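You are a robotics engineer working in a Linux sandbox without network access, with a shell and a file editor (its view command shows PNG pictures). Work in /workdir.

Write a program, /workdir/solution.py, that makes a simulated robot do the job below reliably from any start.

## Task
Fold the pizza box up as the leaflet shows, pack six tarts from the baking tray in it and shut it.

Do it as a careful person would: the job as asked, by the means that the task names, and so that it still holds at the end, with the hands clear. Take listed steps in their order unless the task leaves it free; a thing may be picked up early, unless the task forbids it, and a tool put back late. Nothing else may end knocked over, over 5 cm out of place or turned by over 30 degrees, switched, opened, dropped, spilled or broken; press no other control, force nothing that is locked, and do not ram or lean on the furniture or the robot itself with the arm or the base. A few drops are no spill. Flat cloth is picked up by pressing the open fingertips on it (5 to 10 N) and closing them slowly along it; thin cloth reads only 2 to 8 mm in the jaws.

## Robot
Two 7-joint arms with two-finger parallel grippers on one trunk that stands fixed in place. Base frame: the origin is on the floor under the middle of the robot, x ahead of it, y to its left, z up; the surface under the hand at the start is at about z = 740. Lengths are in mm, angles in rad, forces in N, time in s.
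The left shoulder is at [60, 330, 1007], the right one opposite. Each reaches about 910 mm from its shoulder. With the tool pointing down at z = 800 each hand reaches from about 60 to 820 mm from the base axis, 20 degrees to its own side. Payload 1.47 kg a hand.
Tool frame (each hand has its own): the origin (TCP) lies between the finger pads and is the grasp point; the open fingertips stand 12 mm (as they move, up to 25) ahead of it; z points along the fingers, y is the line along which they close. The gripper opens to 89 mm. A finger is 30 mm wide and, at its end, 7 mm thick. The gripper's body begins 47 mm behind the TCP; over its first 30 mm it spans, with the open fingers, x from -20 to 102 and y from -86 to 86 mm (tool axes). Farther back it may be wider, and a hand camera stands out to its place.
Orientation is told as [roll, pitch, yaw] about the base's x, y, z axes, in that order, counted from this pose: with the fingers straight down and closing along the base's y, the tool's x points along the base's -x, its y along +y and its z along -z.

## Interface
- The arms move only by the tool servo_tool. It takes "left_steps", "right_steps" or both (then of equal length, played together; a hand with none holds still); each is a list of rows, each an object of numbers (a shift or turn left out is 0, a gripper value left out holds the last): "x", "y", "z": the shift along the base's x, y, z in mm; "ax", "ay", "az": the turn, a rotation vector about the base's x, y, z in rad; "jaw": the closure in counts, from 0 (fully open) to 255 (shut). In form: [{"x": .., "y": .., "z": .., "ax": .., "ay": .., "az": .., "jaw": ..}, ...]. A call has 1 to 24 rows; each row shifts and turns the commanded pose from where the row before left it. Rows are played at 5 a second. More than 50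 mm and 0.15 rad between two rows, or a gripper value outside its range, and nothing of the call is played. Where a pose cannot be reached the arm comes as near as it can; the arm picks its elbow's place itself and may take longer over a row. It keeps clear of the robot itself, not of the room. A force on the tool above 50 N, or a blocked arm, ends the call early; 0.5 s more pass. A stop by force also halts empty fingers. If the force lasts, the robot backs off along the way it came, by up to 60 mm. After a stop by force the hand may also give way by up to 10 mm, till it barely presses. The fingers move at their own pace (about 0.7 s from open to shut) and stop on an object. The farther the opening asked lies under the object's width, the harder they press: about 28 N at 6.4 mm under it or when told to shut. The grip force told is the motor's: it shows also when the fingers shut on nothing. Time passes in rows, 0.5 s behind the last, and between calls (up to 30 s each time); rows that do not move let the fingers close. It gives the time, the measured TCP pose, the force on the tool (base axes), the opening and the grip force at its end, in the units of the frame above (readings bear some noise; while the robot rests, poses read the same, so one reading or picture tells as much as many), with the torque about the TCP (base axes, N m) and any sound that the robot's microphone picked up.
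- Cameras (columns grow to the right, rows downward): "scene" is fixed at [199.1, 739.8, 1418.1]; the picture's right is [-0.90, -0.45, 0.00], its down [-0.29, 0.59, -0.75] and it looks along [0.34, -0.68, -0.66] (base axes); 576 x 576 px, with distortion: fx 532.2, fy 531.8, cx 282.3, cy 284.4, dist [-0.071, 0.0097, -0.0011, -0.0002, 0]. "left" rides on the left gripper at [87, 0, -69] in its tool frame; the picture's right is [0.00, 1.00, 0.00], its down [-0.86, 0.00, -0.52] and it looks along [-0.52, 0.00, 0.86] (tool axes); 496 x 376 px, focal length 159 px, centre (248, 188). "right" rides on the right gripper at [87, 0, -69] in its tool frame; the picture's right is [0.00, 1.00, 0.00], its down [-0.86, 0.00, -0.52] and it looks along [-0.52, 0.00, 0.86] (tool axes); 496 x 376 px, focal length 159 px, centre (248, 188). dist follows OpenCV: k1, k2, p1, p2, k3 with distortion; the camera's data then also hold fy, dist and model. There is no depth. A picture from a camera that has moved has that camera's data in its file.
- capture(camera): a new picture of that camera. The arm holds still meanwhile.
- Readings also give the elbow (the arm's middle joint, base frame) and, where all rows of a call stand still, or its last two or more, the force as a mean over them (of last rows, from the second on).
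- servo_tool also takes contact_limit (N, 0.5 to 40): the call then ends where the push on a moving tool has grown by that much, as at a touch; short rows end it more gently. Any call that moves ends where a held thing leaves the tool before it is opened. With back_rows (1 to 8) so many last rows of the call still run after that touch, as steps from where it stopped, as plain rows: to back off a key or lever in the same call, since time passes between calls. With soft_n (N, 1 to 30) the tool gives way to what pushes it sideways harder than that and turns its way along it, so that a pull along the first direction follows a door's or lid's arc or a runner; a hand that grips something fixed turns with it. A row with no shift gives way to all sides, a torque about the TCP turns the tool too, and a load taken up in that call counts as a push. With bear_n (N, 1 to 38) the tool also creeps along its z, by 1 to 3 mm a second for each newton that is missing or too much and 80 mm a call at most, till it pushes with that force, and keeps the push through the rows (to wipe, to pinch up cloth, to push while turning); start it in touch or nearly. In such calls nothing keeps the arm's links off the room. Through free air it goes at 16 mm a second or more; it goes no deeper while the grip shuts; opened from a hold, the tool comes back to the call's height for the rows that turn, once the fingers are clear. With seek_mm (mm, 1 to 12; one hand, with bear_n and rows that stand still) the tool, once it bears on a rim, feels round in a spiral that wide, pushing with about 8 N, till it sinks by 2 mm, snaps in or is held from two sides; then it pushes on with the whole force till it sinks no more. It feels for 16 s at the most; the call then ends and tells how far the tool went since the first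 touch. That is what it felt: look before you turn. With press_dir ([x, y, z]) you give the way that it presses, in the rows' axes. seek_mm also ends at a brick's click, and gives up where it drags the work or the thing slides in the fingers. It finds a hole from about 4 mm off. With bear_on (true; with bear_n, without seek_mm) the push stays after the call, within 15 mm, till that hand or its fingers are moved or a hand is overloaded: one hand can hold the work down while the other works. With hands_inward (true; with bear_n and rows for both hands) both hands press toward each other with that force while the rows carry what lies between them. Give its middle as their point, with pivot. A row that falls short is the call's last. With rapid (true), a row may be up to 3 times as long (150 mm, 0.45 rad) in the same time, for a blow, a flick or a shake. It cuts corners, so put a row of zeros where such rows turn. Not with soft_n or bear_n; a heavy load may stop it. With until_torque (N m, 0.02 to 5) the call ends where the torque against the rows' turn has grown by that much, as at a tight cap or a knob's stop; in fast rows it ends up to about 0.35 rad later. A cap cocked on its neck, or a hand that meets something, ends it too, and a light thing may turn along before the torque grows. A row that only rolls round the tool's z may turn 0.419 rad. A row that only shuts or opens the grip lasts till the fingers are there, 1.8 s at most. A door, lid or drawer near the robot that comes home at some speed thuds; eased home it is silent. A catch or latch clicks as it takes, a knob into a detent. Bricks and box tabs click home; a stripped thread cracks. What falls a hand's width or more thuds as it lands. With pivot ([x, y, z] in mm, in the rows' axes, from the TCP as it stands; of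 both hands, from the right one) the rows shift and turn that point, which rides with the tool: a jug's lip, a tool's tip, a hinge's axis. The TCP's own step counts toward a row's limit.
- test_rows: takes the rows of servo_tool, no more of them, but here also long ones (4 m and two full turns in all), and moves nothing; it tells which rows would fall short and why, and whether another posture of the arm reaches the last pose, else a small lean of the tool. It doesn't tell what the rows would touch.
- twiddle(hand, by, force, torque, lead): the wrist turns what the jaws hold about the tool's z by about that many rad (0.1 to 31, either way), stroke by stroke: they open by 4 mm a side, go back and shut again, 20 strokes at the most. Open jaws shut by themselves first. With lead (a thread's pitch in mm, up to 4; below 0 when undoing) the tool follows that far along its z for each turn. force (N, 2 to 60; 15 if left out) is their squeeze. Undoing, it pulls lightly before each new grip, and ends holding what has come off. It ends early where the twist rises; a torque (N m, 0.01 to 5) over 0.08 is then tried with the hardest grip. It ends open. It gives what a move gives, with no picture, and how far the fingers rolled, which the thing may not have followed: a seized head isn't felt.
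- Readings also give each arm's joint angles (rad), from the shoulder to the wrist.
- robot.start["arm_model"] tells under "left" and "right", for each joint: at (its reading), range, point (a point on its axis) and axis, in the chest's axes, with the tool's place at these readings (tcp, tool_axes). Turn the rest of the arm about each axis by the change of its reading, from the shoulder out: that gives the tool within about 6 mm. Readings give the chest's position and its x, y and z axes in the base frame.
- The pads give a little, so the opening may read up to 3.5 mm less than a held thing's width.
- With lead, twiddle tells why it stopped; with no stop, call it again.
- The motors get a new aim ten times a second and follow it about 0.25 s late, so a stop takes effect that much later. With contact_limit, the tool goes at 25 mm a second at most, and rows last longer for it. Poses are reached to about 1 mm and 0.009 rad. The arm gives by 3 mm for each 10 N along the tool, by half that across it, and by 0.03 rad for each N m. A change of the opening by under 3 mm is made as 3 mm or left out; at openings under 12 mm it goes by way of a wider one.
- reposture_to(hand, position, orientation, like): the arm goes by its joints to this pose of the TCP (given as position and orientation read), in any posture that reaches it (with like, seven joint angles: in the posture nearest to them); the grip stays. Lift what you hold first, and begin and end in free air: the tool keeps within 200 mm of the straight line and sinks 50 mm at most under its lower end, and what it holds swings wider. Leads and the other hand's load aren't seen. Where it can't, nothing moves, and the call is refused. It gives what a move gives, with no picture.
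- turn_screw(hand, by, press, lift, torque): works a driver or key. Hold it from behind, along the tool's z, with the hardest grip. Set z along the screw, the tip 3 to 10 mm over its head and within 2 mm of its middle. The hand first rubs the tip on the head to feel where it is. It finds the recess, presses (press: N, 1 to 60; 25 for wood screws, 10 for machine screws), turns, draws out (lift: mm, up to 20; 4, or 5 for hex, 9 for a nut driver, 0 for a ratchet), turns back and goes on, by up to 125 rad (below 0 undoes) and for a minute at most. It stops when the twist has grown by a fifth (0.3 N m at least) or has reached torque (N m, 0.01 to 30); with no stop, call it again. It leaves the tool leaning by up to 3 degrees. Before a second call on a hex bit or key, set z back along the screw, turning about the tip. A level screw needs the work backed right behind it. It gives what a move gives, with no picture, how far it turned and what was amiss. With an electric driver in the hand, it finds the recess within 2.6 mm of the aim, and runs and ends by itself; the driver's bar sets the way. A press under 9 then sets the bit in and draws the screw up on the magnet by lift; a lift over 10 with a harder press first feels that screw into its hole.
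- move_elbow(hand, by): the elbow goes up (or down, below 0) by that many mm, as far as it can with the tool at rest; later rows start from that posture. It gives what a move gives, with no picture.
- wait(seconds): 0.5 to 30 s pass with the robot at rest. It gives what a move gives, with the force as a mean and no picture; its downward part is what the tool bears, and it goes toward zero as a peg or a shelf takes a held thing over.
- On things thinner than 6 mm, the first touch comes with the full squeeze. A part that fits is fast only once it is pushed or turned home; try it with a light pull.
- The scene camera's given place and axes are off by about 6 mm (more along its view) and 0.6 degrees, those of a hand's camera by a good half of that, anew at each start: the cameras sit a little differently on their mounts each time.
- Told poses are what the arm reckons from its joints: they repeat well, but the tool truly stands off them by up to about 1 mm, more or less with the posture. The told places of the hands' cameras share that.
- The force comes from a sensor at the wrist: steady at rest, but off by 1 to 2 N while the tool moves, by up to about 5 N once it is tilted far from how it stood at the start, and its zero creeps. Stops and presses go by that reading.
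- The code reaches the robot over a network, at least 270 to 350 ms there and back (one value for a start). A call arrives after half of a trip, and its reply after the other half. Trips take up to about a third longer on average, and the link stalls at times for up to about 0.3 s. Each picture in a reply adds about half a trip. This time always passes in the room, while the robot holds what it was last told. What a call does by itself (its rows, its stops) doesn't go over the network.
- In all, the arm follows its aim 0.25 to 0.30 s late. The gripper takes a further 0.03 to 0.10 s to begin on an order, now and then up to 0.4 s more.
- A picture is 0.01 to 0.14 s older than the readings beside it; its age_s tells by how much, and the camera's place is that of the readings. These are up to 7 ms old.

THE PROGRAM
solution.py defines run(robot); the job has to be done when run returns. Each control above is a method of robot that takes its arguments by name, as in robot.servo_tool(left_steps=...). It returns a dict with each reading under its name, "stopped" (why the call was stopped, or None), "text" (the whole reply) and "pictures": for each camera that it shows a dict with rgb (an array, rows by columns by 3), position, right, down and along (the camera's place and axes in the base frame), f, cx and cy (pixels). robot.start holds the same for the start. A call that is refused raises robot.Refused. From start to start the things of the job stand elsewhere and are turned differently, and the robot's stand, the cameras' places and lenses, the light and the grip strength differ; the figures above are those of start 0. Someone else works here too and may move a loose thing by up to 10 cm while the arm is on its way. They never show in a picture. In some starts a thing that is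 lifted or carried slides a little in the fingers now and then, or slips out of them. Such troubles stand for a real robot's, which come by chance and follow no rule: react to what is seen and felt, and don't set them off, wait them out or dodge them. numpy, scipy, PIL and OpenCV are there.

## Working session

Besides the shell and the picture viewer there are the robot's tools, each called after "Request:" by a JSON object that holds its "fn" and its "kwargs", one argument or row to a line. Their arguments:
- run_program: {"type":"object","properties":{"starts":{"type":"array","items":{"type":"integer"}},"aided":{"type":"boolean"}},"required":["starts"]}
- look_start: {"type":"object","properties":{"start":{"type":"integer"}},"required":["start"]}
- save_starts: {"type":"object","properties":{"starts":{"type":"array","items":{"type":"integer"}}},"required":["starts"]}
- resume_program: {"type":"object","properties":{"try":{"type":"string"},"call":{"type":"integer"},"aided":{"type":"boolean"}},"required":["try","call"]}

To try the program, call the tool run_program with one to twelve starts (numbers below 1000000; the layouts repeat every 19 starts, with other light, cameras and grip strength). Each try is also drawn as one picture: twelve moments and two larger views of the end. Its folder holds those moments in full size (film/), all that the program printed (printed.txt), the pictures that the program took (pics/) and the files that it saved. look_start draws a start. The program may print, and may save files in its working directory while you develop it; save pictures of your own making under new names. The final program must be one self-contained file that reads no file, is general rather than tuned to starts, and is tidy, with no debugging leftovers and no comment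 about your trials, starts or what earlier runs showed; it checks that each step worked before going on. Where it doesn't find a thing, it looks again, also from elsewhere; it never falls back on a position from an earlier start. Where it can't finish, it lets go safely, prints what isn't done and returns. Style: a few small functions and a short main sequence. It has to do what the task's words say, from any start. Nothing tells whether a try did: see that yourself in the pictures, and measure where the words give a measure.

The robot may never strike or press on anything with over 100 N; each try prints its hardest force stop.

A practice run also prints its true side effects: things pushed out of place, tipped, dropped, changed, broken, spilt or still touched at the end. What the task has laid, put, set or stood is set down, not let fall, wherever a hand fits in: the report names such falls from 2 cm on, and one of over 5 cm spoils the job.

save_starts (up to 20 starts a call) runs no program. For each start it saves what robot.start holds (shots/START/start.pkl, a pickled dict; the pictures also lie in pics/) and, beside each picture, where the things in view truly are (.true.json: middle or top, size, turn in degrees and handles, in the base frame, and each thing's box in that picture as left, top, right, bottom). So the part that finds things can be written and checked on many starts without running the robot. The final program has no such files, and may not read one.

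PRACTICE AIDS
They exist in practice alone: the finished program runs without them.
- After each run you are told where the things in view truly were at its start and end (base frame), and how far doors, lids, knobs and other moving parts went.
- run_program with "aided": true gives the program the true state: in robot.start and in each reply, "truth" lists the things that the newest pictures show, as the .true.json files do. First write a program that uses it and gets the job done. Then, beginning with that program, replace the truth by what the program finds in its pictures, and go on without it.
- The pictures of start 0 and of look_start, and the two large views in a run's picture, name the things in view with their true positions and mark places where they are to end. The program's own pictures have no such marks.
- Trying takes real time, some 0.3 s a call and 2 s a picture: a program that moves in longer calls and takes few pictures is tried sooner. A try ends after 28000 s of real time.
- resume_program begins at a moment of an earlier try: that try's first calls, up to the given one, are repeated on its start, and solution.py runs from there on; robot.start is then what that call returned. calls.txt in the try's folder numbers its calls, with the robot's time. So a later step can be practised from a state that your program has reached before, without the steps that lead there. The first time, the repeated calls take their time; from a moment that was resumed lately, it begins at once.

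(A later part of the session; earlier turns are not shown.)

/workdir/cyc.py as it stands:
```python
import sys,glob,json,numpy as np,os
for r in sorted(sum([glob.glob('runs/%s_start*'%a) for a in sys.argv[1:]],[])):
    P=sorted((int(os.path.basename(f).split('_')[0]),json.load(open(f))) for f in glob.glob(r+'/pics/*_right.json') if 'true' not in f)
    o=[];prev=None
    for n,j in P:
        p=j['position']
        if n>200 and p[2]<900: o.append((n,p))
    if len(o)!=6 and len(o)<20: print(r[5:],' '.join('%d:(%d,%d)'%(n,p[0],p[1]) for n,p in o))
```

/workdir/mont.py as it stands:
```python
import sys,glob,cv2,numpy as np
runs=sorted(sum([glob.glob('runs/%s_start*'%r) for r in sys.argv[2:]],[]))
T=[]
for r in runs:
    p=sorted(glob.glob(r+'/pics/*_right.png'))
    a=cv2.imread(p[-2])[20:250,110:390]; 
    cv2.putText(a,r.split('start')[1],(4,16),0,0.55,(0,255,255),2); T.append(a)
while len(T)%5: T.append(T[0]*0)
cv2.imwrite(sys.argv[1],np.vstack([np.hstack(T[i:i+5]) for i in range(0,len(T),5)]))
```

```bash
cd /workdir && cat solution.py | sed -n 1,420p
```

```text
"""Fold a pizza box from its flat blank, pack six tarts in it and shut it.

Lengths are in mm, angles in degrees and forces in N. The box frame has its origin on the table
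under the middle of the bottom panel: u runs across the box, v from the front wall to the lid.

The box is found by fitting a jointed model of the blank to the hand cameras' pictures. Card springs
back, so each crease is bent past its angle and held there a while. One hand always holds the box.
"""
import re
from contextlib import suppress
from dataclasses import dataclass, field, replace
from typing import NamedTuple

import cv2
import numpy as np
from scipy.spatial.transform import Rotation

HANDS = ("left", "right")
SHOULDER = {"left": np.array([60.0, 330.0, 1007.0]), "right": np.array([60.0, -330.0, 1007.0])}
WRIST = 265.0            # from the TCP back to the wrist
REACH = 695.0            # from the shoulder to the wrist, at most
TABLE = 740.0
UP = np.array([0.0, 0.0, 1.0])
OPEN = 88.7              # the widest opening of the jaws
SLACK = 8.7              # a narrow opening at which empty jaws never squeeze
FINGER = 15.0            # half a finger's width


class Trouble(Exception):
    """A step cannot be finished."""


# ---------------------------------------------------------------------------------------- geometry

def sin(angle):
    return np.sin(np.radians(angle))


def cos(angle):
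    return np.cos(np.radians(angle))


def turn(axis, angle):
    return Rotation.from_euler(axis, angle, degrees=True).as_matrix()


def attitude(yaw, roll=0.0, pitch=0.0):
    """Tool axes: fingers down, turned by yaw, then tipped towards +y (roll) and -x (pitch)."""
    return turn("y", pitch) @ turn("x", roll) @ turn("z", yaw) @ np.diag([-1.0, 1.0, -1.0])


def tip_length(opening):
    """How far the fingertips stand ahead of the TCP."""
    return np.sqrt(55.0 ** 2 - (opening / 2 - 9) ** 2) - 30.1


class Pose(NamedTuple):
    tcp: np.ndarray
    axes: np.ndarray
    opening: float

    def shifted(self, by):
        return self._replace(tcp=self.tcp + by)

    def opened(self, opening):
        return self._replace(opening=opening)

    @property
    def tip(self):
        return self.tcp + self.axes[:, 2] * tip_length(self.opening)


def tip_at(point, axes, opening=SLACK, aside=0.0):
    """The pose that has the fingertips' middle, or the spot `aside` along the tool's y, at point."""
    return Pose(point - axes @ [0.0, aside, tip_length(opening)], axes, opening)


def leant(axes, towards, angle):
    """These tool axes with the fingers tipped towards a level direction."""
    hinge = np.cross(towards, UP)
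    return Rotation.from_rotvec(np.radians(angle) * hinge / np.linalg.norm(hinge)).as_matrix() @ axes


def reaching(hand, pose):
    """This pose, leant about its fingertips as far as it takes to be within the arm's reach."""
    for angle in range(31):
        trial = tip_at(pose.tip, leant(pose.axes, pose.tip - SHOULDER[hand], angle), pose.opening)
        if np.linalg.norm(trial.tcp - WRIST * trial.axes[:, 2] - SHOULDER[hand]) < REACH:
            break
    return trial


def twist_between(start, end):
    return Rotation.from_matrix(end.axes @ start.axes.T).as_rotvec()


def rows_needed(start, end, step):
    return int(np.ceil(max(np.linalg.norm(end.tcp - start.tcp) / step,
                           np.linalg.norm(twist_between(start, end)) / 0.12, 1)))


def between(start, end, count):
    """The poses of so many rows from start to end."""
    twist = twist_between(start, end)
    return [Pose(start.tcp + (end.tcp - start.tcp) * share,
                 Rotation.from_rotvec(twist * share).as_matrix() @ start.axes, end.opening)
            for share in np.arange(1, count + 1) / count]


# -------------------------------------------------------------------------------------------- arms

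class Arms:
    """Both arms, moved through absolute poses."""

    JOINT_GIVE = np.array([1.7, 1.15, 1.2, 1.45, 0.9, 0.4, 0.0]) * 1e-6   # rad for each N mm
    HOME = {"left": ([440, 520, TABLE + 300], 135, [0.2, -0.25, -0.65, 2.05, -0.15, 1.35, -1.05]),
            "right": ([430, -300, TABLE + 280], -135, [1.2, -0.6, -0.9, 2.2, -0.5, 1.35, -0.25])}

    def __init__(self, robot):
        self.robot, self.now, self.model = robot, robot.start, robot.start["arm_model"]
        self.aim = {hand: self.pose(hand) for hand in HANDS}
        self.heard = ""

    def pose(self, hand):
        axes = Rotation.from_euler("xyz", self.now[hand + "_orientation"]).as_matrix()
        return Pose(np.array(self.now[hand + "_position"], float), axes @ attitude(0),
                    self.width(hand))

    def width(self, hand):
        return float(self.now[hand + "_width"])

    def squeeze(self, hand):
        return float(self.now[hand + "_gripper_force"])

    def force(self, hand):
        return np.array(self.now[hand + "_wrist_force"], float)

    def give(self, hand):
        """The matrix that tells how far the tool yields to a force in the present posture."""
        model = self.model[hand]
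        axes, shift, joints = np.eye(3), np.zeros(3), []
        for axis, point, zero, angle in zip(np.array(model["axis"]), np.array(model["point"]),
                                            model["at"], self.now[hand + "_joint angles"]):
            joints.append((axes @ axis, axes @ point + shift))
            bend = Rotation.from_rotvec(axis * (angle - zero)).as_matrix()
            axes, shift = axes @ bend, shift + axes @ (point - bend @ point)
        tcp = axes @ np.array(model["tcp"]) + shift
        levers = np.array([np.cross(axis, tcp - point) for axis, point in joints])
        return levers.T @ (self.JOINT_GIVE[:, None] * levers) + 0.18 * np.eye(3)

    def wait(self, seconds):
        self.note(self.robot.wait(seconds=seconds))

    def go_home(self, hand):
        """If the way is free, take up a posture from which the work lies within the joints' ranges."""
        position, yaw, joints = self.HOME[hand]
        with suppress(self.robot.Refused):
            self.note(self.robot.reposture_to(hand=hand, position=position, like=joints,
                                              orientation=[0, 0, float(np.radians(yaw))]))
            self.aim[hand] = self.pose(hand)

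    def note(self, reply):
        self.now = reply
        self.heard += reply.get("heard") or ""

    def rows(self, hand, poses):
        rows, last = [], self.aim[hand]
        for pose in poses:
            row = dict(zip(("x", "y", "z", "ax", "ay", "az"),
                           np.r_[pose.tcp - last.tcp, twist_between(last, pose)].tolist()))
            if pose.opening != last.opening:
                row["jaw"] = int(np.clip(round(255 * (1 - pose.opening / OPEN)), 0, 255))
            rows.append(row)
            last = pose
        return rows

    def plan(self, paths, step, count):
        """Cut paths of equally many poses into rows, so that the hands pass their poses together."""
        plan = {hand: [self.aim[hand]] for hand in paths}
        for goals in zip(*paths.values()):
            rows = max(count, *(rows_needed(plan[hand][-1], goal, step) for hand, goal in zip(paths, goals)))
            for hand, goal in zip(paths, goals):
                plan[hand] += between(plan[hand][-1], goal, rows)
        return {hand: poses[1:] for hand, poses in plan.items()}

    def move(self, paths, step=40.0, count=1, touch=None):
        """Move the hands along their lists of poses, in `count` rows or more to each pose.

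        With `touch` the move ends where the push has grown by so much; it then returns False.
        """
        plan = self.plan(paths, step, count)
        while any(plan.values()):
            steps = {hand + "_steps": self.rows(hand, poses[:24]) for hand, poses in plan.items()}
            self.note(self.robot.servo_tool(**steps, **({"contact_limit": touch} if touch else {})))
            stop = self.now["stopped"]
            if not stop:
                self.aim.update({hand: poses[:24][-1] for hand, poses in plan.items()})
                plan = {hand: poses[24:] for hand, poses in plan.items()}
                self.check_arrival(plan)
                continue
            done = int((re.findall(r"row (\d+)", stop) or [1])[0]) - 1
            rest = {hand: poses[done:] or poses[-1:] for hand, poses in plan.items()}
            size = len(next(iter(rest.values())))
            rest = {hand: rest.get(hand, [self.aim[hand]] * size) for hand in HANDS}
            self.aim = {hand: self.pose(hand) for hand in HANDS}
            if "held thing left" in stop:
                plan = self.plan(rest, 40.0, 1)
            elif touch:
                self.move({hand: poses[:1] for hand, poses in rest.items() if hand not in paths})
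                return False
            else:
                raise Trouble("a move was stopped: " + stop)
        return True

    def check_arrival(self, hands):
        """A hand that presses on something stays short of its aim; a free one must not."""
        for hand in hands:
            pose, aim = self.pose(hand), self.aim[hand]
            error = np.linalg.norm(np.r_[pose.tcp - aim.tcp, 100 * twist_between(pose, aim)])
            if error > (48 if np.linalg.norm(self.force(hand)) > 4 else 10):
                self.aim.update({hand: self.pose(hand).opened(self.aim[hand].opening) for hand in hands})
                raise Trouble("the %s hand does not reach its place" % hand)

    def go(self, hand, *path, **options):
        return self.move({hand: list(path)}, **options)

    def settle(self, hand, *path, **options):
        """Move through free air, and count further moves from where the hand then reads."""
        self.go(hand, *path, path[-1], **options)
        self.aim[hand] = self.aim[hand]._replace(tcp=self.pose(hand).tcp)

    def land(self, hand, contact, press, above=20.0):
        """Come down on the table or the card so gently that nothing bounces, and press on it."""
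        self.settle(hand, contact.shifted(UP * above), contact.shifted(UP * 5), step=25)
        free, sink = self.force(hand), -self.give(hand) @ UP
        pushes = np.linspace(0, 1, 9 if press > 10 else 4) ** 1.5 * min(press, 0.8 * press + 1)
        self.go(hand, contact.shifted(UP * 3.5), contact.shifted(UP * 2),
                *[contact.shifted(sink * push) for push in pushes], count=2)
        for _ in range(2 if press > 10 else 0):
            excess = self.force(hand) - free - UP * press
            self.go(hand, self.aim[hand].shifted(self.give(hand) @ excess), count=2)


# ----------------------------------------------------------------------------------------- the box

CARD = 2.7               # thickness
HALF_U, HALF_V = 96.5, 101.5          # the creases round the bottom panel
SIDE_EDGE, WING_EDGE, EAR_CREASE = 142.0, 129.6, 98.5
TOP_CREASE, INNER_CREASE, FRONT_EDGE = -146.4, -153.4, -197.0
LID_CREASE, WING_CREASE, FLAP_CREASE, FLAP_EDGE = 146.9, 91.4, 340.0, 378.0
RIM = 47.8               # height of the finished front wall
TART, TART_TOP = 52.0, 23.0           # a tart's width, and its rim's height over the table
NEAR, FAR = -1, 1        # the signs of u
FRONT, BACK = -1, 1      # the signs of v


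class Panel(NamedTuple):
    parent: object
    crease: tuple        # a point of the crease, on the flat blank
    axis: tuple          # the panel folds up about this direction
    outline: list


def strip(start, end, half, half_at_end=None):
    far = half_at_end or half
    return [(-half, start), (half, start), (far, end), (-far, end)]


def blank_panels():
    panels = {
        "bottom": Panel(None, (0, 0), (1, 0), strip(-HALF_V, HALF_V, HALF_U)),
        "front": Panel("bottom", (0, -HALF_V), (-1, 0), strip(-HALF_V, TOP_CREASE, 97.5)),
        "top": Panel("front", (0, TOP_CREASE), (-1, 0), strip(TOP_CREASE, INNER_CREASE, 94.5)),
        "inner": Panel("top", (0, INNER_CREASE), (-1, 0), strip(INNER_CREASE, FRONT_EDGE, 94, 91.5)),
        "back": Panel("bottom", (0, HALF_V), (1, 0), strip(HALF_V, LID_CREASE, 97)),
        "lid": Panel("back", (0, LID_CREASE), (1, 0), strip(LID_CREASE, FLAP_CREASE, 92.5)),
        "flap": Panel("lid", (0, FLAP_CREASE), (1, 0), strip(FLAP_CREASE, FLAP_EDGE, 88, 76))}
    side = [(HALF_U, -EAR_CREASE), (SIDE_EDGE, -EAR_CREASE), (SIDE_EDGE, EAR_CREASE),
            (HALF_U, EAR_CREASE)]
    wing = [(91.4, 153.5), (98.5, 154), (106.4, 159), (115.4, 169), (122.4, 180), (WING_EDGE, 193.5),
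            (WING_EDGE, 320.5), (91.4, 334)]
    tab = [(37, FRONT_EDGE), (38.5, -200), (69.5, -200), (71, FRONT_EDGE)]
    for su in (NEAR, FAR):
        for name, parent, crease, outline in (("side", "bottom", HALF_U, side),
                                              ("wing", "lid", WING_CREASE, wing),
                                              ("tab", "inner", 0, tab)):
            panels[name, su] = Panel(parent, (su * crease, 0), (0, -su),
                                     [(su * u, v) for u, v in outline])
        for sv, end in ((FRONT, 157.2), (BACK, 151.8)):
            ear = [(100, EAR_CREASE), (140.4, EAR_CREASE), (140.4, end - 19), (130.5, end), (100, end)]
            panels["ear", su, sv] = Panel(("side", su), (0, sv * EAR_CREASE), (sv, 0),
                                          [(su * u, sv * v) for u, v in ear])
    return panels


PANELS = blank_panels()


@dataclass(frozen=True)
class Box:
    """Where the box is, how far it is tipped over its front edge, and its creases' angles."""
    x: float
    y: float
    yaw: float
    tilt: float = 0.0
    folds: dict = field(default_factory=dict)

    def folded(self, folds):
        return replace(self, folds={**self.folds, **folds})

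    def fold(self, name):
        return self.folds.get(name, 0.0)

    def loose(self, others=()):
        """The creases that have been bent and are not locked, and these others."""
        locked = ("front", "top", "inner", "side") if self.fold("inner") > 80 else ()
        return [name for name in PANELS if name in others or name in self.folds
                and name not in locked and name[0] not in locked]

    @property
    def axes(self):
        return turn("z", self.yaw) @ turn("x", self.tilt)

    def way(self, u, v, h=0.0):
        return self.axes @ [u, v, h]

    def at(self, u, v, h=0.0):
        edge = HALF_V + CARD / 2
        return [self.x, self.y, TABLE] + turn("z", self.yaw) @ [0, -edge, 0] + self.way(u, v + edge, h)

    def holds(self, point):
        """Whether a point lies over the bottom panel."""
        return np.abs((point - self.at(0, 0)) @ self.axes)[:2].max() < HALF_U

    def facing(self, yaw, roll=0.0, pitch=0.0):
        return self.axes @ attitude(yaw, roll, pitch)

    def panel(self, name):
        """The axes and origin that carry a point of the flat blank's middle plane to its place."""
        parent, crease, axis, _ = PANELS[name]
        if parent is None:
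            return self.axes, self.at(0, 0, CARD / 2)
        axes, origin = self.panel(parent)
        bend = Rotation.from_rotvec(np.radians(self.fold(name)) * np.r_[axis, 0]).as_matrix()
        return axes @ bend, origin + axes @ (np.eye(3) - bend) @ np.r_[crease, 0]

    def on(self, name, u, v, h=0.0):
        axes, origin = self.panel(name)
        return origin + axes @ [u, v, h]


# ------------------------------------------------------------------------------------------ vision

def edge_samples(outline, spacing=6.0):
    """Points along an outline, each with a neighbour that has the panel on its left."""
    corners = np.array(outline, float)
    if cv2.contourArea(corners.astype("f4"), oriented=True) < 0:
        corners = corners[::-1]
    pairs = []
    for start, end in zip(corners, np.roll(corners, -1, axis=0)):
        length = np.linalg.norm(end - start)
        count = max(1, int(length / spacing))
        for share in (np.arange(count) + 0.5) / count:
            point = start + (end - start) * share
            pairs.append((point, point + (end - start) / length))
    return np.array(pairs)


SAMPLES = {name: edge_samples(panel.outline) for name, panel in PANELS.items()}


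def within(outline, points):
    """Which of the points lie within a convex outline."""
    corners = np.array(outline, float)
    edges = np.roll(corners, -1, axis=0) - corners
    offsets = points[:, None] - corners
    sides = edges[:, 0] * offsets[..., 1] - edges[:, 1] * offsets[..., 0]
    return (sides >= 0).all(1) | (sides <= 0).all(1)


@dataclass
class Camera:
    """What is learnt of a hand's camera: its mount's error (mm, degrees) and the card's warmth."""
    mount: np.ndarray
    card: float


def warmth(rgb):
    """log(red / blue), which tells card and tarts from the table and the robot in any shade."""
    return np.log(rgb[..., 0] / rgb[..., 2])


def smooth(picture):
    return cv2.GaussianBlur(np.asarray(picture["rgb"], "f4"), (0, 0), 0.7) + 2.0


def new_camera(picture):
    white_gripper = smooth(picture)[-25:, 170:330]
    return Camera(np.zeros(6), float(np.median(warmth(white_gripper))) + 0.52)


class View:
    """A picture of a hand's camera."""

    CONTRAST = 0.3       # the card is at least so much warmer than the table

    def __init__(self, picture, camera):
        self.camera, self.rgb = camera, smooth(picture)
        self.told_place = np.array(picture["position"], float)
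        self.told_axes = np.array([picture[key] for key in ("right", "down", "along")], float)
        self.focal, self.centre = picture["f"], np.array([picture["cx"], picture["cy"]]) - 0.5
        self.warmth = warmth(self.rgb) - camera.card
        self.card = np.clip(1 + self.warmth / self.CONTRAST, 0, 1)
        self.excess = self.rgb[..., 0] - np.exp(camera.card - 0.4).astype("f4") * self.rgb[..., 2]

    def pose(self):
        """The camera's place and axes, corrected for its mount."""
        mount = self.camera.mount
        return (self.told_place + mount[:3] @ self.told_axes,
                Rotation.from_rotvec(np.radians(mount[3:])).as_matrix() @ self.told_axes)
```

Request:
{"fn": "run_program", "kwargs": {
  "starts": [240057,240058,240059,240060,240061,240062]
}}

```text
start 240057: the program ran to its end; ended at 1123 s after 490 calls; force stops 1, the hardest at 50 N; side effects: none; picture: runs/145_start240057/film.png
truly, at the start (base frame, mm): pizza box middle [595.0, 336.0, 741.0], turned -16.0 degrees; tart middle [670.0, 33.0, 754.0], turned -38.0 degrees; pizza box inside top [596.0, 338.0, 743.0], turned -16.0 degrees; tart middle [591.0, -56.0, 754.0], turned -95.0 degrees; tart middle [586.0, 27.0, 754.0], turned -152.0 degrees; tart middle [507.0, -61.0, 754.0], turned 151.0 degrees; tart middle [675.0, -50.0, 754.0], turned 19.0 degrees; tart middle [502.0, 22.0, 754.0], turned 94.0 degrees; pizza box left front ear middle [445.0, 248.0, 741.0], turned to -0.0 degrees (shut 90.0, open 0.0); rinse arm middle [605.0, -210.0, 762.0], turned 0.0 degrees; baking tray middle [589.0, -14.0, 744.0], turned 94.0 degrees; pizza box left side middle [481.0, 370.0, 741.0], turned to 0.0 degrees (shut 90.0, open 0.0); pizza box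 front wall middle [560.0, 217.0, 741.0], turned to -0.0 degrees (shut 90.0, open 0.0); pizza box wall top middle [553.0, 192.0, 741.0], turned to 0.0 degrees (shut 90.0, open 0.0); pizza box inner wall middle [545.0, 168.0, 741.0], turned to 0.0 degrees (shut 90.0, open 0.0); wash arm middle [605.0, -285.0, 764.0], turned 0.0 degrees
truly, at the end (base frame, mm): pizza box middle [437.0, 214.0, 741.0], turned 0.0 degrees; pizza box inside top [437.0, 216.0, 743.0], turned 0.0 degrees; tart middle [383.0, 264.0, 753.0], turned 151.0 degrees; tart middle [383.0, 190.0, 753.0], turned -39.0 degrees; pizza box wall top middle [437.0, 116.0, 786.0], turned to 91.9 degrees (shut 90.0, open 0.0); pizza box front wall middle [437.0, 112.0, 764.0], turned to 89.4 degrees (shut 90.0, open 0.0); pizza box inner wall middle [437.0, 119.0, 764.0], turned to 87.2 degrees (shut 90.0, open 0.0); pizza box lid flap middle [437.0, 124.0, 763.0], turned to 85.3 degrees (shut 90.0, open 0.0); pizza box lid middle [437.0, 221.0, 784.0], turned to 94.3 degrees (shut 90.0, open 0.0); pizza box right front ear middle [505.0, 115.0, 764.0], turned to 89.6 degrees (shut 90.0, open 0.0); pizza box left lid wing middle [346.0, 219.0, 766.0], turned to 90.7 degrees (shut 90.0, open 0.0); pizza box left side middle [341.0, 215.0, 764.0], turned to 90.0 degrees (shut 90.0, open 0.0); pizza box right lid wing middle [529.0, 218.0, 766.0], turned to 90.6 degrees (shut 90.0, open 0.0); pizza box right side middle [534.0, 214.0, 764.0], turned to 90.0 degrees (shut 90.0, open 0.0); pizza box left back ear middle [367.0, 313.0, 764.0], turned to 89.4 degrees (shut 90.0, open 0.0); pizza box back wall middle [438.0, 317.0, 764.0], turned to 87.3 degrees (shut 90.0, open 0.0)
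truly, parts that move: pizza box left front ear turns from 90 (shut) to 0 (open) degrees: -0 at the start, -64.7 to 151.3 on the way, 89.6 at the end; pizza box left side turns from 90 (shut) to 0 (open) degrees: 0 at the start, 0 to 156.3 on the way, 90 at the end; pizza box front wall turns from 90 (shut) to 0 (open) degrees: -0 at the start, -0 to 90.7 on the way, 89.4 at the end; pizza box wall top turns from 90 (shut) to 0 (open) degrees: 0 at the start, 0 to 98.5 on the way, 91.9 at the end; pizza box inner wall turns from 90 (shut) to 0 (open) degrees: 0 at the start, 0 to 109.1 on the way, 87.2 at the end; pizza box left back ear turns from 90 (shut) to 0 (open) degrees: 0 at the start, -64.7 to 150.3 on the way, 89.4 at the end; pizza box left lid wing turns from 90 (shut) to 0 (open) degrees: 0 at the start, -1.7 to 158.2 on the way, 90.7 at the end; pizza box back wall turns from 90 (shut) to 0 (open) degrees: -0 at the start, -2.4 to 90.5 on the way, 87.3 at the end
Letting go: a move was stopped: stopped in row 10 (right hand): the force on the tool passed its limit at 50 N (the readings are from after the stop); the commanded pose is now the measured one
The box is folded, packed with six tarts and shut.

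start 240058: the program ran to its end; ended at 1040 s after 453 calls; force stops 0; side effects: none; picture: runs/145_start240058/film.png
truly, at the start (base frame, mm): pizza box middle [556.0, 210.0, 741.0], turned -12.0 degrees; tart middle [652.0, -82.0, 754.0], turned -46.0 degrees; pizza box inside top [556.0, 212.0, 743.0], turned -12.0 degrees; tart middle [562.0, -158.0, 754.0], turned -103.0 degrees; tart middle [485.0, -69.0, 754.0], turned 86.0 degrees; tart middle [569.0, -76.0, 754.0], turned -160.0 degrees; tart middle [479.0, -152.0, 754.0], turned 143.0 degrees; tart middle [646.0, -165.0, 754.0], turned 11.0 degrees; rinse arm middle [605.0, -310.0, 762.0], turned 0.0 degrees; pizza box left front ear middle [414.0, 110.0, 741.0], turned to -0.0 degrees (shut 90.0, open 0.0); baking tray middle [566.0, -117.0, 744.0], turned 86.0 degrees; pizza box left side middle [439.0, 234.0, 741.0], turned to 0.0 degrees (shut 90.0, open 0.0); wash arm middle [605.0, -385.0, 764.0], turned 0.0 degrees; pizza box front wall middle [531.0, 88.0, 741.0], turned to -0.0 degrees (shut 90.0, open 0.0); pizza box wall top middle [525.0, 63.0, 741.0], turned to 0.0 degrees (shut 90.0, open 0.0); pizza box inner wall middle [520.0, 38.0, 741.0], turned to 0.0 degrees (shut 90.0, open 0.0)
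truly, at the end (base frame, mm): pizza box middle [437.0, 115.0, 741.0], turned 0.0 degrees; tart middle [492.0, 166.0, 753.0], turned 143.0 degrees; pizza box inside top [437.0, 117.0, 743.0], turned 0.0 degrees; tart middle [383.0, 164.0, 753.0], turned 84.0 degrees; pizza box wall top middle [436.0, 16.0, 786.0], turned to 91.9 degrees (shut 90.0, open 0.0); pizza box front wall middle [436.0, 13.0, 764.0], turned to 89.4 degrees (shut 90.0, open 0.0); pizza box inner wall middle [436.0, 20.0, 764.0], turned to 87.2 degrees (shut 90.0, open 0.0); pizza box lid flap middle [436.0, 25.0, 762.0], turned to 85.0 degrees (shut 90.0, open 0.0); pizza box lid middle [437.0, 122.0, 783.0], turned to 94.6 degrees (shut 90.0, open 0.0); pizza box left lid wing middle [345.0, 120.0, 765.0], turned to 90.9 degrees (shut 90.0, open 0.0); pizza box left side middle [340.0, 115.0, 764.0], turned to 90.1 degrees (shut 90.0, open 0.0); pizza box right lid wing middle [528.0, 119.0, 765.0], turned to 91.6 degrees (shut 90.0, open 0.0); pizza box right side middle [533.0, 114.0, 764.0], turned to 90.2 degrees (shut 90.0, open 0.0); pizza box left back ear middle [366.0, 214.0, 764.0], turned to 89.4 degrees (shut 90.0, open 0.0); pizza box back wall middle [437.0, 218.0, 764.0], turned to 87.3 degrees (shut 90.0, open 0.0); baking tray middle [566.0, -117.0, 744.0], turned 86.0 degrees
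truly, parts that move: pizza box left front ear turns from 90 (shut) to 0 (open) degrees: -0 at the start, -64.1 to 153.1 on the way, 89.6 at the end; pizza box left side turns from 90 (shut) to 0 (open) degrees: 0 at the start, 0 to 156.2 on the way, 90.1 at the end; pizza box front wall turns from 90 (shut) to 0 (open) degrees: -0 at the start, -0 to 90.7 on the way, 89.4 at the end; pizza box wall top turns from 90 (shut) to 0 (open) degrees: 0 at the start, 0 to 98.6 on the way, 91.9 at the end; pizza box inner wall turns from 90 (shut) to 0 (open) degrees: 0 at the start, 0 to 109.8 on the way, 87.2 at the end; pizza box left lid wing turns from 90 (shut) to 0 (open) degrees: 0 at the start, -2.1 to 158 on the way, 90.9 at the end; pizza box left back ear turns from 90 (shut) to 0 (open) degrees: 0 at the start, -64.1 to 149 on the way, 89.4 at the end; pizza box lid turns from 90 (shut) to 0 (open) degrees: 0 at the start, -1.4 to 94.6 on the way, 94.6 at the end
The box is folded, packed with six tarts and shut.

start 240059: the program ran to its end; ended at 1142 s after 506 calls; force stops 0; side effects: none; picture: runs/145_start240059/film.png
truly, at the start (base frame, mm): pizza box middle [558.0, 257.0, 741.0], turned 8.0 degrees; tart middle [664.0, -35.0, 754.0], turned -159.0 degrees; pizza box inside top [557.0, 259.0, 743.0], turned 8.0 degrees; tart middle [660.0, -117.0, 754.0], turned -102.0 degrees; tart middle [748.0, -38.0, 754.0], turned -45.0 degrees; tart middle [580.0, -31.0, 754.0], turned 87.0 degrees; tart middle [744.0, -121.0, 754.0], turned 12.0 degrees; tart middle [576.0, -113.0, 754.0], turned 144.0 degrees; pizza box left side middle [440.0, 241.0, 741.0], turned to 0.0 degrees (shut 90.0, open 0.0); pizza box left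 back ear middle [423.0, 363.0, 741.0], turned to 0.0 degrees (shut 90.0, open 0.0); pizza box left front ear middle [457.0, 115.0, 741.0], turned to -0.0 degrees (shut 90.0, open 0.0); pizza box back wall middle [540.0, 380.0, 741.0], turned to -0.0 degrees (shut 90.0, open 0.0); pizza box front wall middle [575.0, 134.0, 741.0], turned to -0.0 degrees (shut 90.0, open 0.0); pizza box wall top middle [578.0, 108.0, 741.0], turned to 0.0 degrees (shut 90.0, open 0.0); pizza box inner wall middle [582.0, 83.0, 741.0], turned to 0.0 degrees (shut 90.0, open 0.0); pizza box right side middle [676.0, 274.0, 741.0], turned to 0.0 degrees (shut 90.0, open 0.0)
truly, at the end (base frame, mm): pizza box middle [438.0, 151.0, 741.0], turned 0.0 degrees; pizza box inside top [438.0, 152.0, 743.0], turned 0.0 degrees; tart middle [493.0, 125.0, 753.0], turned -168.0 degrees; pizza box wall top middle [438.0, 52.0, 786.0], turned to 91.7 degrees (shut 90.0, open 0.0); pizza box front wall middle [438.0, 49.0, 764.0], turned to 89.4 degrees (shut 90.0, open 0.0); pizza box inner wall middle [438.0, 56.0, 764.0], turned to 87.4 degrees (shut 90.0, open 0.0); pizza box lid flap middle [438.0, 60.0, 762.0], turned to 85.1 degrees (shut 90.0, open 0.0); pizza box lid middle [438.0, 158.0, 783.0], turned to 94.5 degrees (shut 90.0, open 0.0); pizza box left lid wing middle [347.0, 156.0, 766.0], turned to 91.4 degrees (shut 90.0, open 0.0); pizza box left side middle [342.0, 151.0, 764.0], turned to 89.9 degrees (shut 90.0, open 0.0); pizza box right lid wing middle [530.0, 155.0, 766.0], turned to 91.3 degrees (shut 90.0, open 0.0); pizza box right side middle [535.0, 150.0, 764.0], turned to 90.0 degrees (shut 90.0, open 0.0); pizza box left back ear middle [367.0, 249.0, 764.0], turned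 to 89.4 degrees (shut 90.0, open 0.0); pizza box back wall middle [438.0, 253.0, 764.0], turned to 87.3 degrees (shut 90.0, open 0.0); pizza box right back ear middle [509.0, 249.0, 764.0], turned to 89.4 degrees (shut 90.0, open 0.0); baking tray middle [662.0, -76.0, 744.0], turned 87.0 degrees
truly, parts that move: pizza box left side turns from 90 (shut) to 0 (open) degrees: 0 at the start, 0 to 152.1 on the way, 89.9 at the end; pizza box left back ear turns from 90 (shut) to 0 (open) degrees: 0 at the start, -50.6 to 151.2 on the way, 89.4 at the end; pizza box left front ear turns from 90 (shut) to 0 (open) degrees: -0 at the start, -50.6 to 150.3 on the way, 89.6 at the end; pizza box back wall turns from 90 (shut) to 0 (open) degrees: -0 at the start, -2.4 to 90.5 on the way, 87.3 at the end; pizza box front wall turns from 90 (shut) to 0 (open) degrees: -0 at the start, -0 to 90.7 on the way, 89.4 at the end; pizza box wall top turns from 90 (shut) to 0 (open) degrees: 0 at the start, 0 to 98.5 on the way, 91.7 at the end; pizza box inner wall turns from 90 (shut) to 0 (open) degrees: 0 at the start, 0 to 109.9 on the way, 87.4 at the end; pizza box right side turns from 90 (shut) to 0 (open) degrees: 0 at the start, -0.1 to 159.1 on the way, 90 at the end
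The box is folded, packed with six tarts and shut.

start 240060: the program ran to its end; ended at 1078 s after 486 calls; force stops 0; side effects: none; picture: runs/145_start240060/film.png
truly, at the start (base frame, mm): pizza box middle [558.0, 186.0, 741.0], turned -12.0 degrees; tart middle [500.0, -64.0, 754.0], turned 85.0 degrees; pizza box inside top [558.0, 188.0, 743.0], turned -12.0 degrees; tart middle [583.0, -72.0, 754.0], turned -161.0 degrees; tart middle [492.0, -147.0, 754.0], turned 142.0 degrees; tart middle [667.0, -80.0, 754.0], turned -47.0 degrees; tart middle [659.0, -162.0, 754.0], turned 10.0 degrees; tart middle [575.0, -154.0, 754.0], turned -104.0 degrees; pizza box left front ear middle [414.0, 88.0, 741.0], turned to -0.0 degrees (shut 90.0, open 0.0); pizza box left side middle [441.0, 212.0, 741.0], turned to 0.0 degrees (shut 90.0, open 0.0); pizza box front wall middle [531.0, 65.0, 741.0], turned to -0.0 degrees (shut 90.0, open 0.0); pizza box wall top middle [525.0, 40.0, 741.0], turned to 0.0 degrees (shut 90.0, open 0.0); pizza box inner wall middle [520.0, 15.0, 741.0], turned to 0.0 degrees (shut 90.0, open 0.0); pizza box left back ear middle [468.0, 333.0, 741.0], turned to 0.0 degrees (shut 90.0, open 0.0); pizza box back wall middle [585.0, 308.0, 741.0], turned to -0.0 degrees (shut 90.0, open 0.0); pizza box right front ear middle [647.0, 37.0, 741.0], turned to -0.0 degrees (shut 90.0, open 0.0)
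truly, at the end (base frame, mm): pizza box middle [437.0, 113.0, 741.0], turned 0.0 degrees; tart middle [493.0, 166.0, 753.0], turned 141.0 degrees; pizza box inside top [437.0, 115.0, 743.0], turned 0.0 degrees; tart middle [381.0, 163.0, 753.0], turned 83.0 degrees; pizza box wall top middle [437.0, 15.0, 786.0], turned to 92.1 degrees (shut 90.0, open 0.0); pizza box front wall middle [437.0, 11.0, 764.0], turned to 89.4 degrees (shut 90.0, open 0.0); pizza box inner wall middle [437.0, 19.0, 764.0], turned to 87.0 degrees (shut 90.0, open 0.0); pizza box lid flap middle [437.0, 23.0, 764.0], turned to 85.7 degrees (shut 90.0, open 0.0); pizza box lid middle [437.0, 120.0, 784.0], turned to 93.9 degrees (shut 90.0, open 0.0); pizza box right front ear middle [505.0, 15.0, 764.0], turned to 89.6 degrees (shut 90.0, open 0.0); pizza box left lid wing middle [345.0, 118.0, 767.0], turned to 91.2 degrees (shut 90.0, open 0.0); pizza box left side middle [340.0, 113.0, 764.0], turned to 90.2 degrees (shut 90.0, open 0.0); pizza box right lid wing middle [529.0, 118.0, 767.0], turned to 90.5 degrees (shut 90.0, open 0.0); pizza box right side middle [533.0, 113.0, 764.0], turned to 90.3 degrees (shut 90.0, open 0.0); pizza box left back ear middle [366.0, 212.0, 764.0], turned to 89.4 degrees (shut 90.0, open 0.0); pizza box back wall middle [437.0, 216.0, 764.0], turned to 87.3 degrees (shut 90.0, open 0.0)
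truly, parts that move: pizza box left front ear turns from 90 (shut) to 0 (open) degrees: -0 at the start, -50 to 153.1 on the way, 89.6 at the end; pizza box left side turns from 90 (shut) to 0 (open) degrees: 0 at the start, 0 to 152 on the way, 90.2 at the end; pizza box front wall turns from 90 (shut) to 0 (open) degrees: -0 at the start, -0 to 90.8 on the way, 89.4 at the end; pizza box wall top turns from 90 (shut) to 0 (open) degrees: 0 at the start, 0 to 98.5 on the way, 92.1 at the end; pizza box inner wall turns from 90 (shut) to 0 (open) degrees: 0 at the start, 0 to 109.2 on the way, 87 at the end; pizza box left back ear turns from 90 (shut) to 0 (open) degrees: 0 at the start, -49.9 to 149.4 on the way, 89.4 at the end; pizza box back wall turns from 90 (shut) to 0 (open) degrees: -0 at the start, -2.4 to 90.5 on the way, 87.3 at the end; pizza box right front ear turns from 90 (shut) to 0 (open) degrees: -0 at the start, -72.6 to 154 on the way, 89.6 at the end
The box is folded, packed with six tarts and shut.

start 240061: the program ran to its end; ended at 1057 s after 453 calls; force stops 0; side effects: none; picture: runs/145_start240061/film.png
truly, at the start (base frame, mm): pizza box middle [562.0, 205.0, 741.0], turned -23.0 degrees; tart middle [611.0, -82.0, 754.0], turned -154.0 degrees; pizza box inside top [562.0, 206.0, 743.0], turned -23.0 degrees; tart middle [614.0, -165.0, 754.0], turned -97.0 degrees; tart middle [530.0, -168.0, 754.0], turned 149.0 degrees; tart middle [695.0, -79.0, 754.0], turned -40.0 degrees; tart middle [528.0, -85.0, 754.0], turned 92.0 degrees; tart middle [698.0, -162.0, 754.0], turned 17.0 degrees; pizza box left front ear middle [403.0, 134.0, 741.0], turned to -0.0 degrees (shut 90.0, open 0.0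); pizza box left side middle [452.0, 251.0, 741.0], turned to 0.0 degrees (shut 90.0, open 0.0); pizza box front wall middle [513.0, 90.0, 741.0], turned to -0.0 degrees (shut 90.0, open 0.0); pizza box wall top middle [503.0, 66.0, 741.0], turned to 0.0 degrees (shut 90.0, open 0.0); pizza box inner wall middle [493.0, 43.0, 741.0], turned to 0.0 degrees (shut 90.0, open 0.0); pizza box left back ear middle [501.0, 365.0, 741.0], turned to 0.0 degrees (shut 90.0, open 0.0); pizza box back wall middle [610.0, 319.0, 741.0], turned to -0.0 degrees (shut 90.0, open 0.0); pizza box right front ear middle [622.0, 41.0, 741.0], turned to -0.0 degrees (shut 90.0, open 0.0)
truly, at the end (base frame, mm): pizza box middle [438.0, 105.0, 741.0], turned 0.0 degrees; tart middle [495.0, 155.0, 753.0], turned 92.0 degrees; pizza box inside top [438.0, 107.0, 743.0], turned 0.0 degrees; tart middle [382.0, 157.0, 753.0], turned 149.0 degrees; pizza box wall top middle [438.0, 7.0, 786.0], turned to 91.5 degrees (shut 90.0, open 0.0); pizza box front wall middle [438.0, 4.0, 764.0], turned to 89.4 degrees (shut 90.0, open 0.0); pizza box inner wall middle [438.0, 11.0, 764.0], turned to 87.6 degrees (shut 90.0, open 0.0); pizza box lid flap middle [438.0, 15.0, 763.0], turned to 85.4 degrees (shut 90.0, open 0.0); pizza box lid middle [438.0, 113.0, 784.0], turned to 94.2 degrees (shut 90.0, open 0.0); pizza box left lid wing middle [347.0, 110.0, 766.0], turned to 93.0 degrees (shut 90.0, open 0.0); pizza box left side middle [342.0, 106.0, 764.0], turned to 90.0 degrees (shut 90.0, open 0.0); pizza box right lid wing middle [529.0, 110.0, 766.0], turned to 94.8 degrees (shut 90.0, open 0.0); pizza box right side middle [535.0, 105.0, 764.0], turned to 90.1 degrees (shut 90.0,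 open 0.0); pizza box left back ear middle [367.0, 204.0, 764.0], turned to 89.4 degrees (shut 90.0, open 0.0); pizza box back wall middle [438.0, 208.0, 764.0], turned to 87.3 degrees (shut 90.0, open 0.0); pizza box right back ear middle [510.0, 204.0, 764.0], turned to 89.4 degrees (shut 90.0, open 0.0)
truly, parts that move: pizza box left front ear turns from 90 (shut) to 0 (open) degrees: -0 at the start, -52.8 to 151.1 on the way, 89.6 at the end; pizza box left side turns from 90 (shut) to 0 (open) degrees: 0 at the start, 0 to 152.8 on the way, 90 at the end; pizza box front wall turns from 90 (shut) to 0 (open) degrees: -0 at the start, -0 to 90.7 on the way, 89.4 at the end; pizza box wall top turns from 90 (shut) to 0 (open) degrees: 0 at the start, 0 to 98.5 on the way, 91.5 at the end; pizza box inner wall turns from 90 (shut) to 0 (open) degrees: 0 at the start, 0 to 109.9 on the way, 87.6 at the end; pizza box left back ear turns from 90 (shut) to 0 (open) degrees: 0 at the start, -52.8 to 150.5 on the way, 89.4 at the end; pizza box back wall turns from 90 (shut) to 0 (open) degrees: -0 at the start, -2.4 to 90.6 on the way, 87.3 at the end; pizza box right front ear turns from 90 (shut) to 0 (open) degrees: -0 at the start, -72 to 152.8 on the way, 89.6 at the end
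The box is folded, packed with six tarts and shut.

start 240062: the program ran to its end; ended at 1064 s after 468 calls; force stops 0; side effects: none; picture: runs/145_start240062/film.png
truly, at the start (base frame, mm): pizza box middle [528.0, 144.0, 741.0], turned -20.0 degrees; tart middle [676.0, -208.0, 754.0], turned 18.0 degrees; pizza box inside top [529.0, 145.0, 743.0], turned -20.0 degrees; tart middle [588.0, -129.0, 754.0], turned -153.0 degrees; tart middle [592.0, -211.0, 754.0], turned -96.0 degrees; tart middle [504.0, -132.0, 754.0], turned 93.0 degrees; tart middle [672.0, -125.0, 754.0], turned -39.0 degrees; tart middle [508.0, -215.0, 754.0], turned 150.0 degrees; rinse arm middle [605.0, -360.0, 762.0], turned 0.0 degrees; wash arm middle [605.0, -435.0, 764.0], turned 0.0 degrees; wash nozzle middle [495.0, -515.0, 764.0], turned -90.0 degrees; pizza box left side middle [416.0, 184.0, 741.0], turned to 0.0 degrees (shut 90.0, open 0.0); pizza box left front ear middle [373.0, 65.0, 741.0], turned to -0.0 degrees (shut 90.0, open 0.0); pizza box front wall middle [486.0, 27.0, 741.0], turned to -0.0 degrees (shut 90.0, open 0.0); baking tray middle [590.0, -170.0, 744.0], turned 93.0 degrees; pizza box wall top middle [477.0, 3.0, 741.0], turned to 0.0 degrees (shut 90.0, open 0.0)
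truly, at the end (base frame, mm): pizza box middle [438.0, 60.0, 741.0], turned 0.0 degrees; tart middle [494.0, 112.0, 753.0], turned 93.0 degrees; pizza box inside top [438.0, 62.0, 743.0], turned 0.0 degrees; tart middle [383.0, 111.0, 753.0], turned 150.0 degrees; pizza box wall top middle [438.0, -38.0, 786.0], turned to 91.9 degrees (shut 90.0, open 0.0); pizza box front wall middle [438.0, -42.0, 764.0], turned to 89.4 degrees (shut 90.0, open 0.0); pizza box inner wall middle [438.0, -34.0, 764.0], turned to 87.2 degrees (shut 90.0, open 0.0); pizza box lid flap middle [438.0, -30.0, 762.0], turned to 85.0 degrees (shut 90.0, open 0.0); pizza box lid middle [438.0, 67.0, 783.0], turned to 94.6 degrees (shut 90.0, open 0.0); pizza box right front ear middle [506.0, -38.0, 764.0], turned to 89.6 degrees (shut 90.0, open 0.0); pizza box left lid wing middle [346.0, 65.0, 765.0], turned to 92.3 degrees (shut 90.0, open 0.0); pizza box left side middle [341.0, 60.0, 764.0], turned to 90.0 degrees (shut 90.0, open 0.0); pizza box right lid wing middle [529.0, 65.0, 765.0], turned to 92.4 degrees (shut 90.0, open 0.0); pizza box right side middle [534.0, 60.0, 764.0], turned to 90.0 degrees (shut 90.0, open 0.0); pizza box left back ear middle [367.0, 159.0, 764.0], turned to 89.4 degrees (shut 90.0, open 0.0); pizza box back wall middle [438.0, 163.0, 764.0], turned to 87.3 degrees (shut 90.0, open 0.0)
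truly, parts that move: pizza box left side turns from 90 (shut) to 0 (open) degrees: 0 at the start, -0.1 to 152.9 on the way, 90 at the end; pizza box left front ear turns from 90 (shut) to 0 (open) degrees: -0 at the start, -53.3 to 152.7 on the way, 89.6 at the end; pizza box front wall turns from 90 (shut) to 0 (open) degrees: -0 at the start, -0 to 90.7 on the way, 89.4 at the end; pizza box wall top turns from 90 (shut) to 0 (open) degrees: 0 at the start, 0 to 98.5 on the way, 91.9 at the end; pizza box left lid wing turns from 90 (shut) to 0 (open) degrees: 0 at the start, -0.9 to 157.9 on the way, 92.3 at the end; pizza box lid flap turns from 90 (shut) to 0 (open) degrees: 0 at the start, -1.2 to 114.7 on the way, 85 at the end; pizza box left back ear turns from 90 (shut) to 0 (open) degrees: 0 at the start, -53.2 to 150.2 on the way, 89.4 at the end; pizza box right front ear turns from 90 (shut) to 0 (open) degrees: -0 at the start, -73 to 151.7 on the way, 89.6 at the end
The box is folded, packed with six tarts and shut.
```

```bash
cd /workdir && python3 mont.py m145.png 145 && python3 cyc.py 145; cat runs/145_start240057/calls.txt | sed -n 1,140p | cut -c1-200
```

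```text
145_start240059 366:(661,-113) 391:(588,159) 414:(666,-33) 439:(748,-118) 461:(751,-35) 474:(707,-60) 497:(819,-122) 521:(807,-40)
145_start240060 371:(578,-140) 395:(588,-65) 407:(576,-126) 431:(664,-153) 455:(670,-69) 479:(749,-160) 501:(757,-77)
1 0.2 s capture
2 6.3 s reposture_to
3 10.0 s reposture_to
4 12.7 s servo_tool
5 13.0 s capture
6 15.4 s servo_tool
7 15.8 s capture
8 19.6 s servo_tool
9 22.1 s servo_tool
10 22.4 s capture
11 25.4 s servo_tool
12 28.7 s servo_tool
13 32.8 s servo_tool
14 34.1 s servo_tool
15 36.0 s servo_tool
16 36.4 s capture
17 40.4 s servo_tool
18 43.6 s servo_tool
19 45.7 s servo_tool
20 49.7 s servo_tool
21 51.5 s servo_tool
22 54.0 s servo_tool
23 54.4 s capture
24 57.4 s servo_tool
25 60.8 s servo_tool
26 63.3 s servo_tool
27 64.7 s servo_tool
28 66.6 s servo_tool
29 66.9 s capture
30 70.0 s servo_tool
31 73.3 s servo_tool
32 74.6 s servo_tool
33 75.9 s servo_tool
34 77.9 s servo_tool
35 78.3 s capture
36 83.6 s servo_tool
37 84.0 s capture
38 84.5 s capture
39 87.1 s servo_tool
40 87.5 s capture
41 88.0 s capture
42 90.7 s servo_tool
43 91.1 s capture
44 91.6 s capture
45 98.3 s servo_tool
46 102.2 s servo_tool
47 102.5 s capture
48 107.0 s servo_tool
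49 108.9 s servo_tool
50 114.3 s servo_tool
51 115.7 s servo_tool
52 117.0 s servo_tool
53 118.7 s servo_tool
54 119.0 s capture
55 120.9 s servo_tool
56 121.2 s capture
57 125.9 s servo_tool
58 129.2 s servo_tool
59 132.1 s servo_tool
60 136.2 s servo_tool
61 138.3 s servo_tool
62 139.6 s servo_tool
63 145.3 s servo_tool
64 148.0 s servo_tool
65 149.3 s servo_tool
66 150.6 s servo_tool
67 151.9 s servo_tool
68 162.7 s wait
69 165.6 s servo_tool
70 166.7 s servo_tool
71 168.7 s servo_tool
72 169.0 s capture
73 171.8 s servo_tool
74 172.1 s capture
75 177.0 s servo_tool
76 180.4 s servo_tool
77 183.3 s servo_tool
78 186.1 s servo_tool
79 187.8 s servo_tool
80 190.6 s servo_tool
81 192.3 s servo_tool
82 196.2 s servo_tool
83 199.3 s reposture_to
84 201.3 s reposture_to
85 203.4 s servo_tool
86 208.1 s servo_tool
87 208.4 s capture
88 213.8 s servo_tool
89 215.6 s servo_tool
90 221.0 s servo_tool
91 222.3 s servo_tool
92 223.6 s servo_tool
93 225.6 s servo_tool
94 225.9 s capture
95 227.8 s servo_tool
96 228.2 s capture
97 230.9 s servo_tool
98 231.3 s capture
99 236.3 s servo_tool
100 239.6 s servo_tool
101 242.6 s servo_tool
102 246.7 s servo_tool
103 249.0 s servo_tool
104 250.3 s servo_tool
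105 256.0 s servo_tool
106 258.8 s servo_tool
107 260.1 s servo_tool
108 261.4 s servo_tool
109 262.8 s servo_tool
110 273.6 s wait
111 276.6 s servo_tool
112 277.7 s servo_tool
113 279.7 s servo_tool
114 280.0 s capture
115 283.0 s servo_tool
116 283.4 s capture
117 286.3 s servo_tool
118 294.3 s servo_tool
119 300.2 s wait
120 301.9 s servo_tool
121 303.8 s servo_tool
122 305.9 s servo_tool
123 306.2 s capture
124 308.8 s servo_tool
125 309.1 s capture
126 311.8 s servo_tool
127 319.8 s servo_tool
128 325.6 s wait
129 327.3 s servo_tool
130 329.2 s servo_tool
131 330.8 s servo_tool
132 331.2 s capture
133 334.9 s servo_tool
134 338.8 s servo_tool
135 340.0 s servo_tool
136 340.4 s capture
137 344.9 s servo_tool
138 346.8 s servo_tool
139 352.1 s servo_tool
140 353.4 s servo_tool
```

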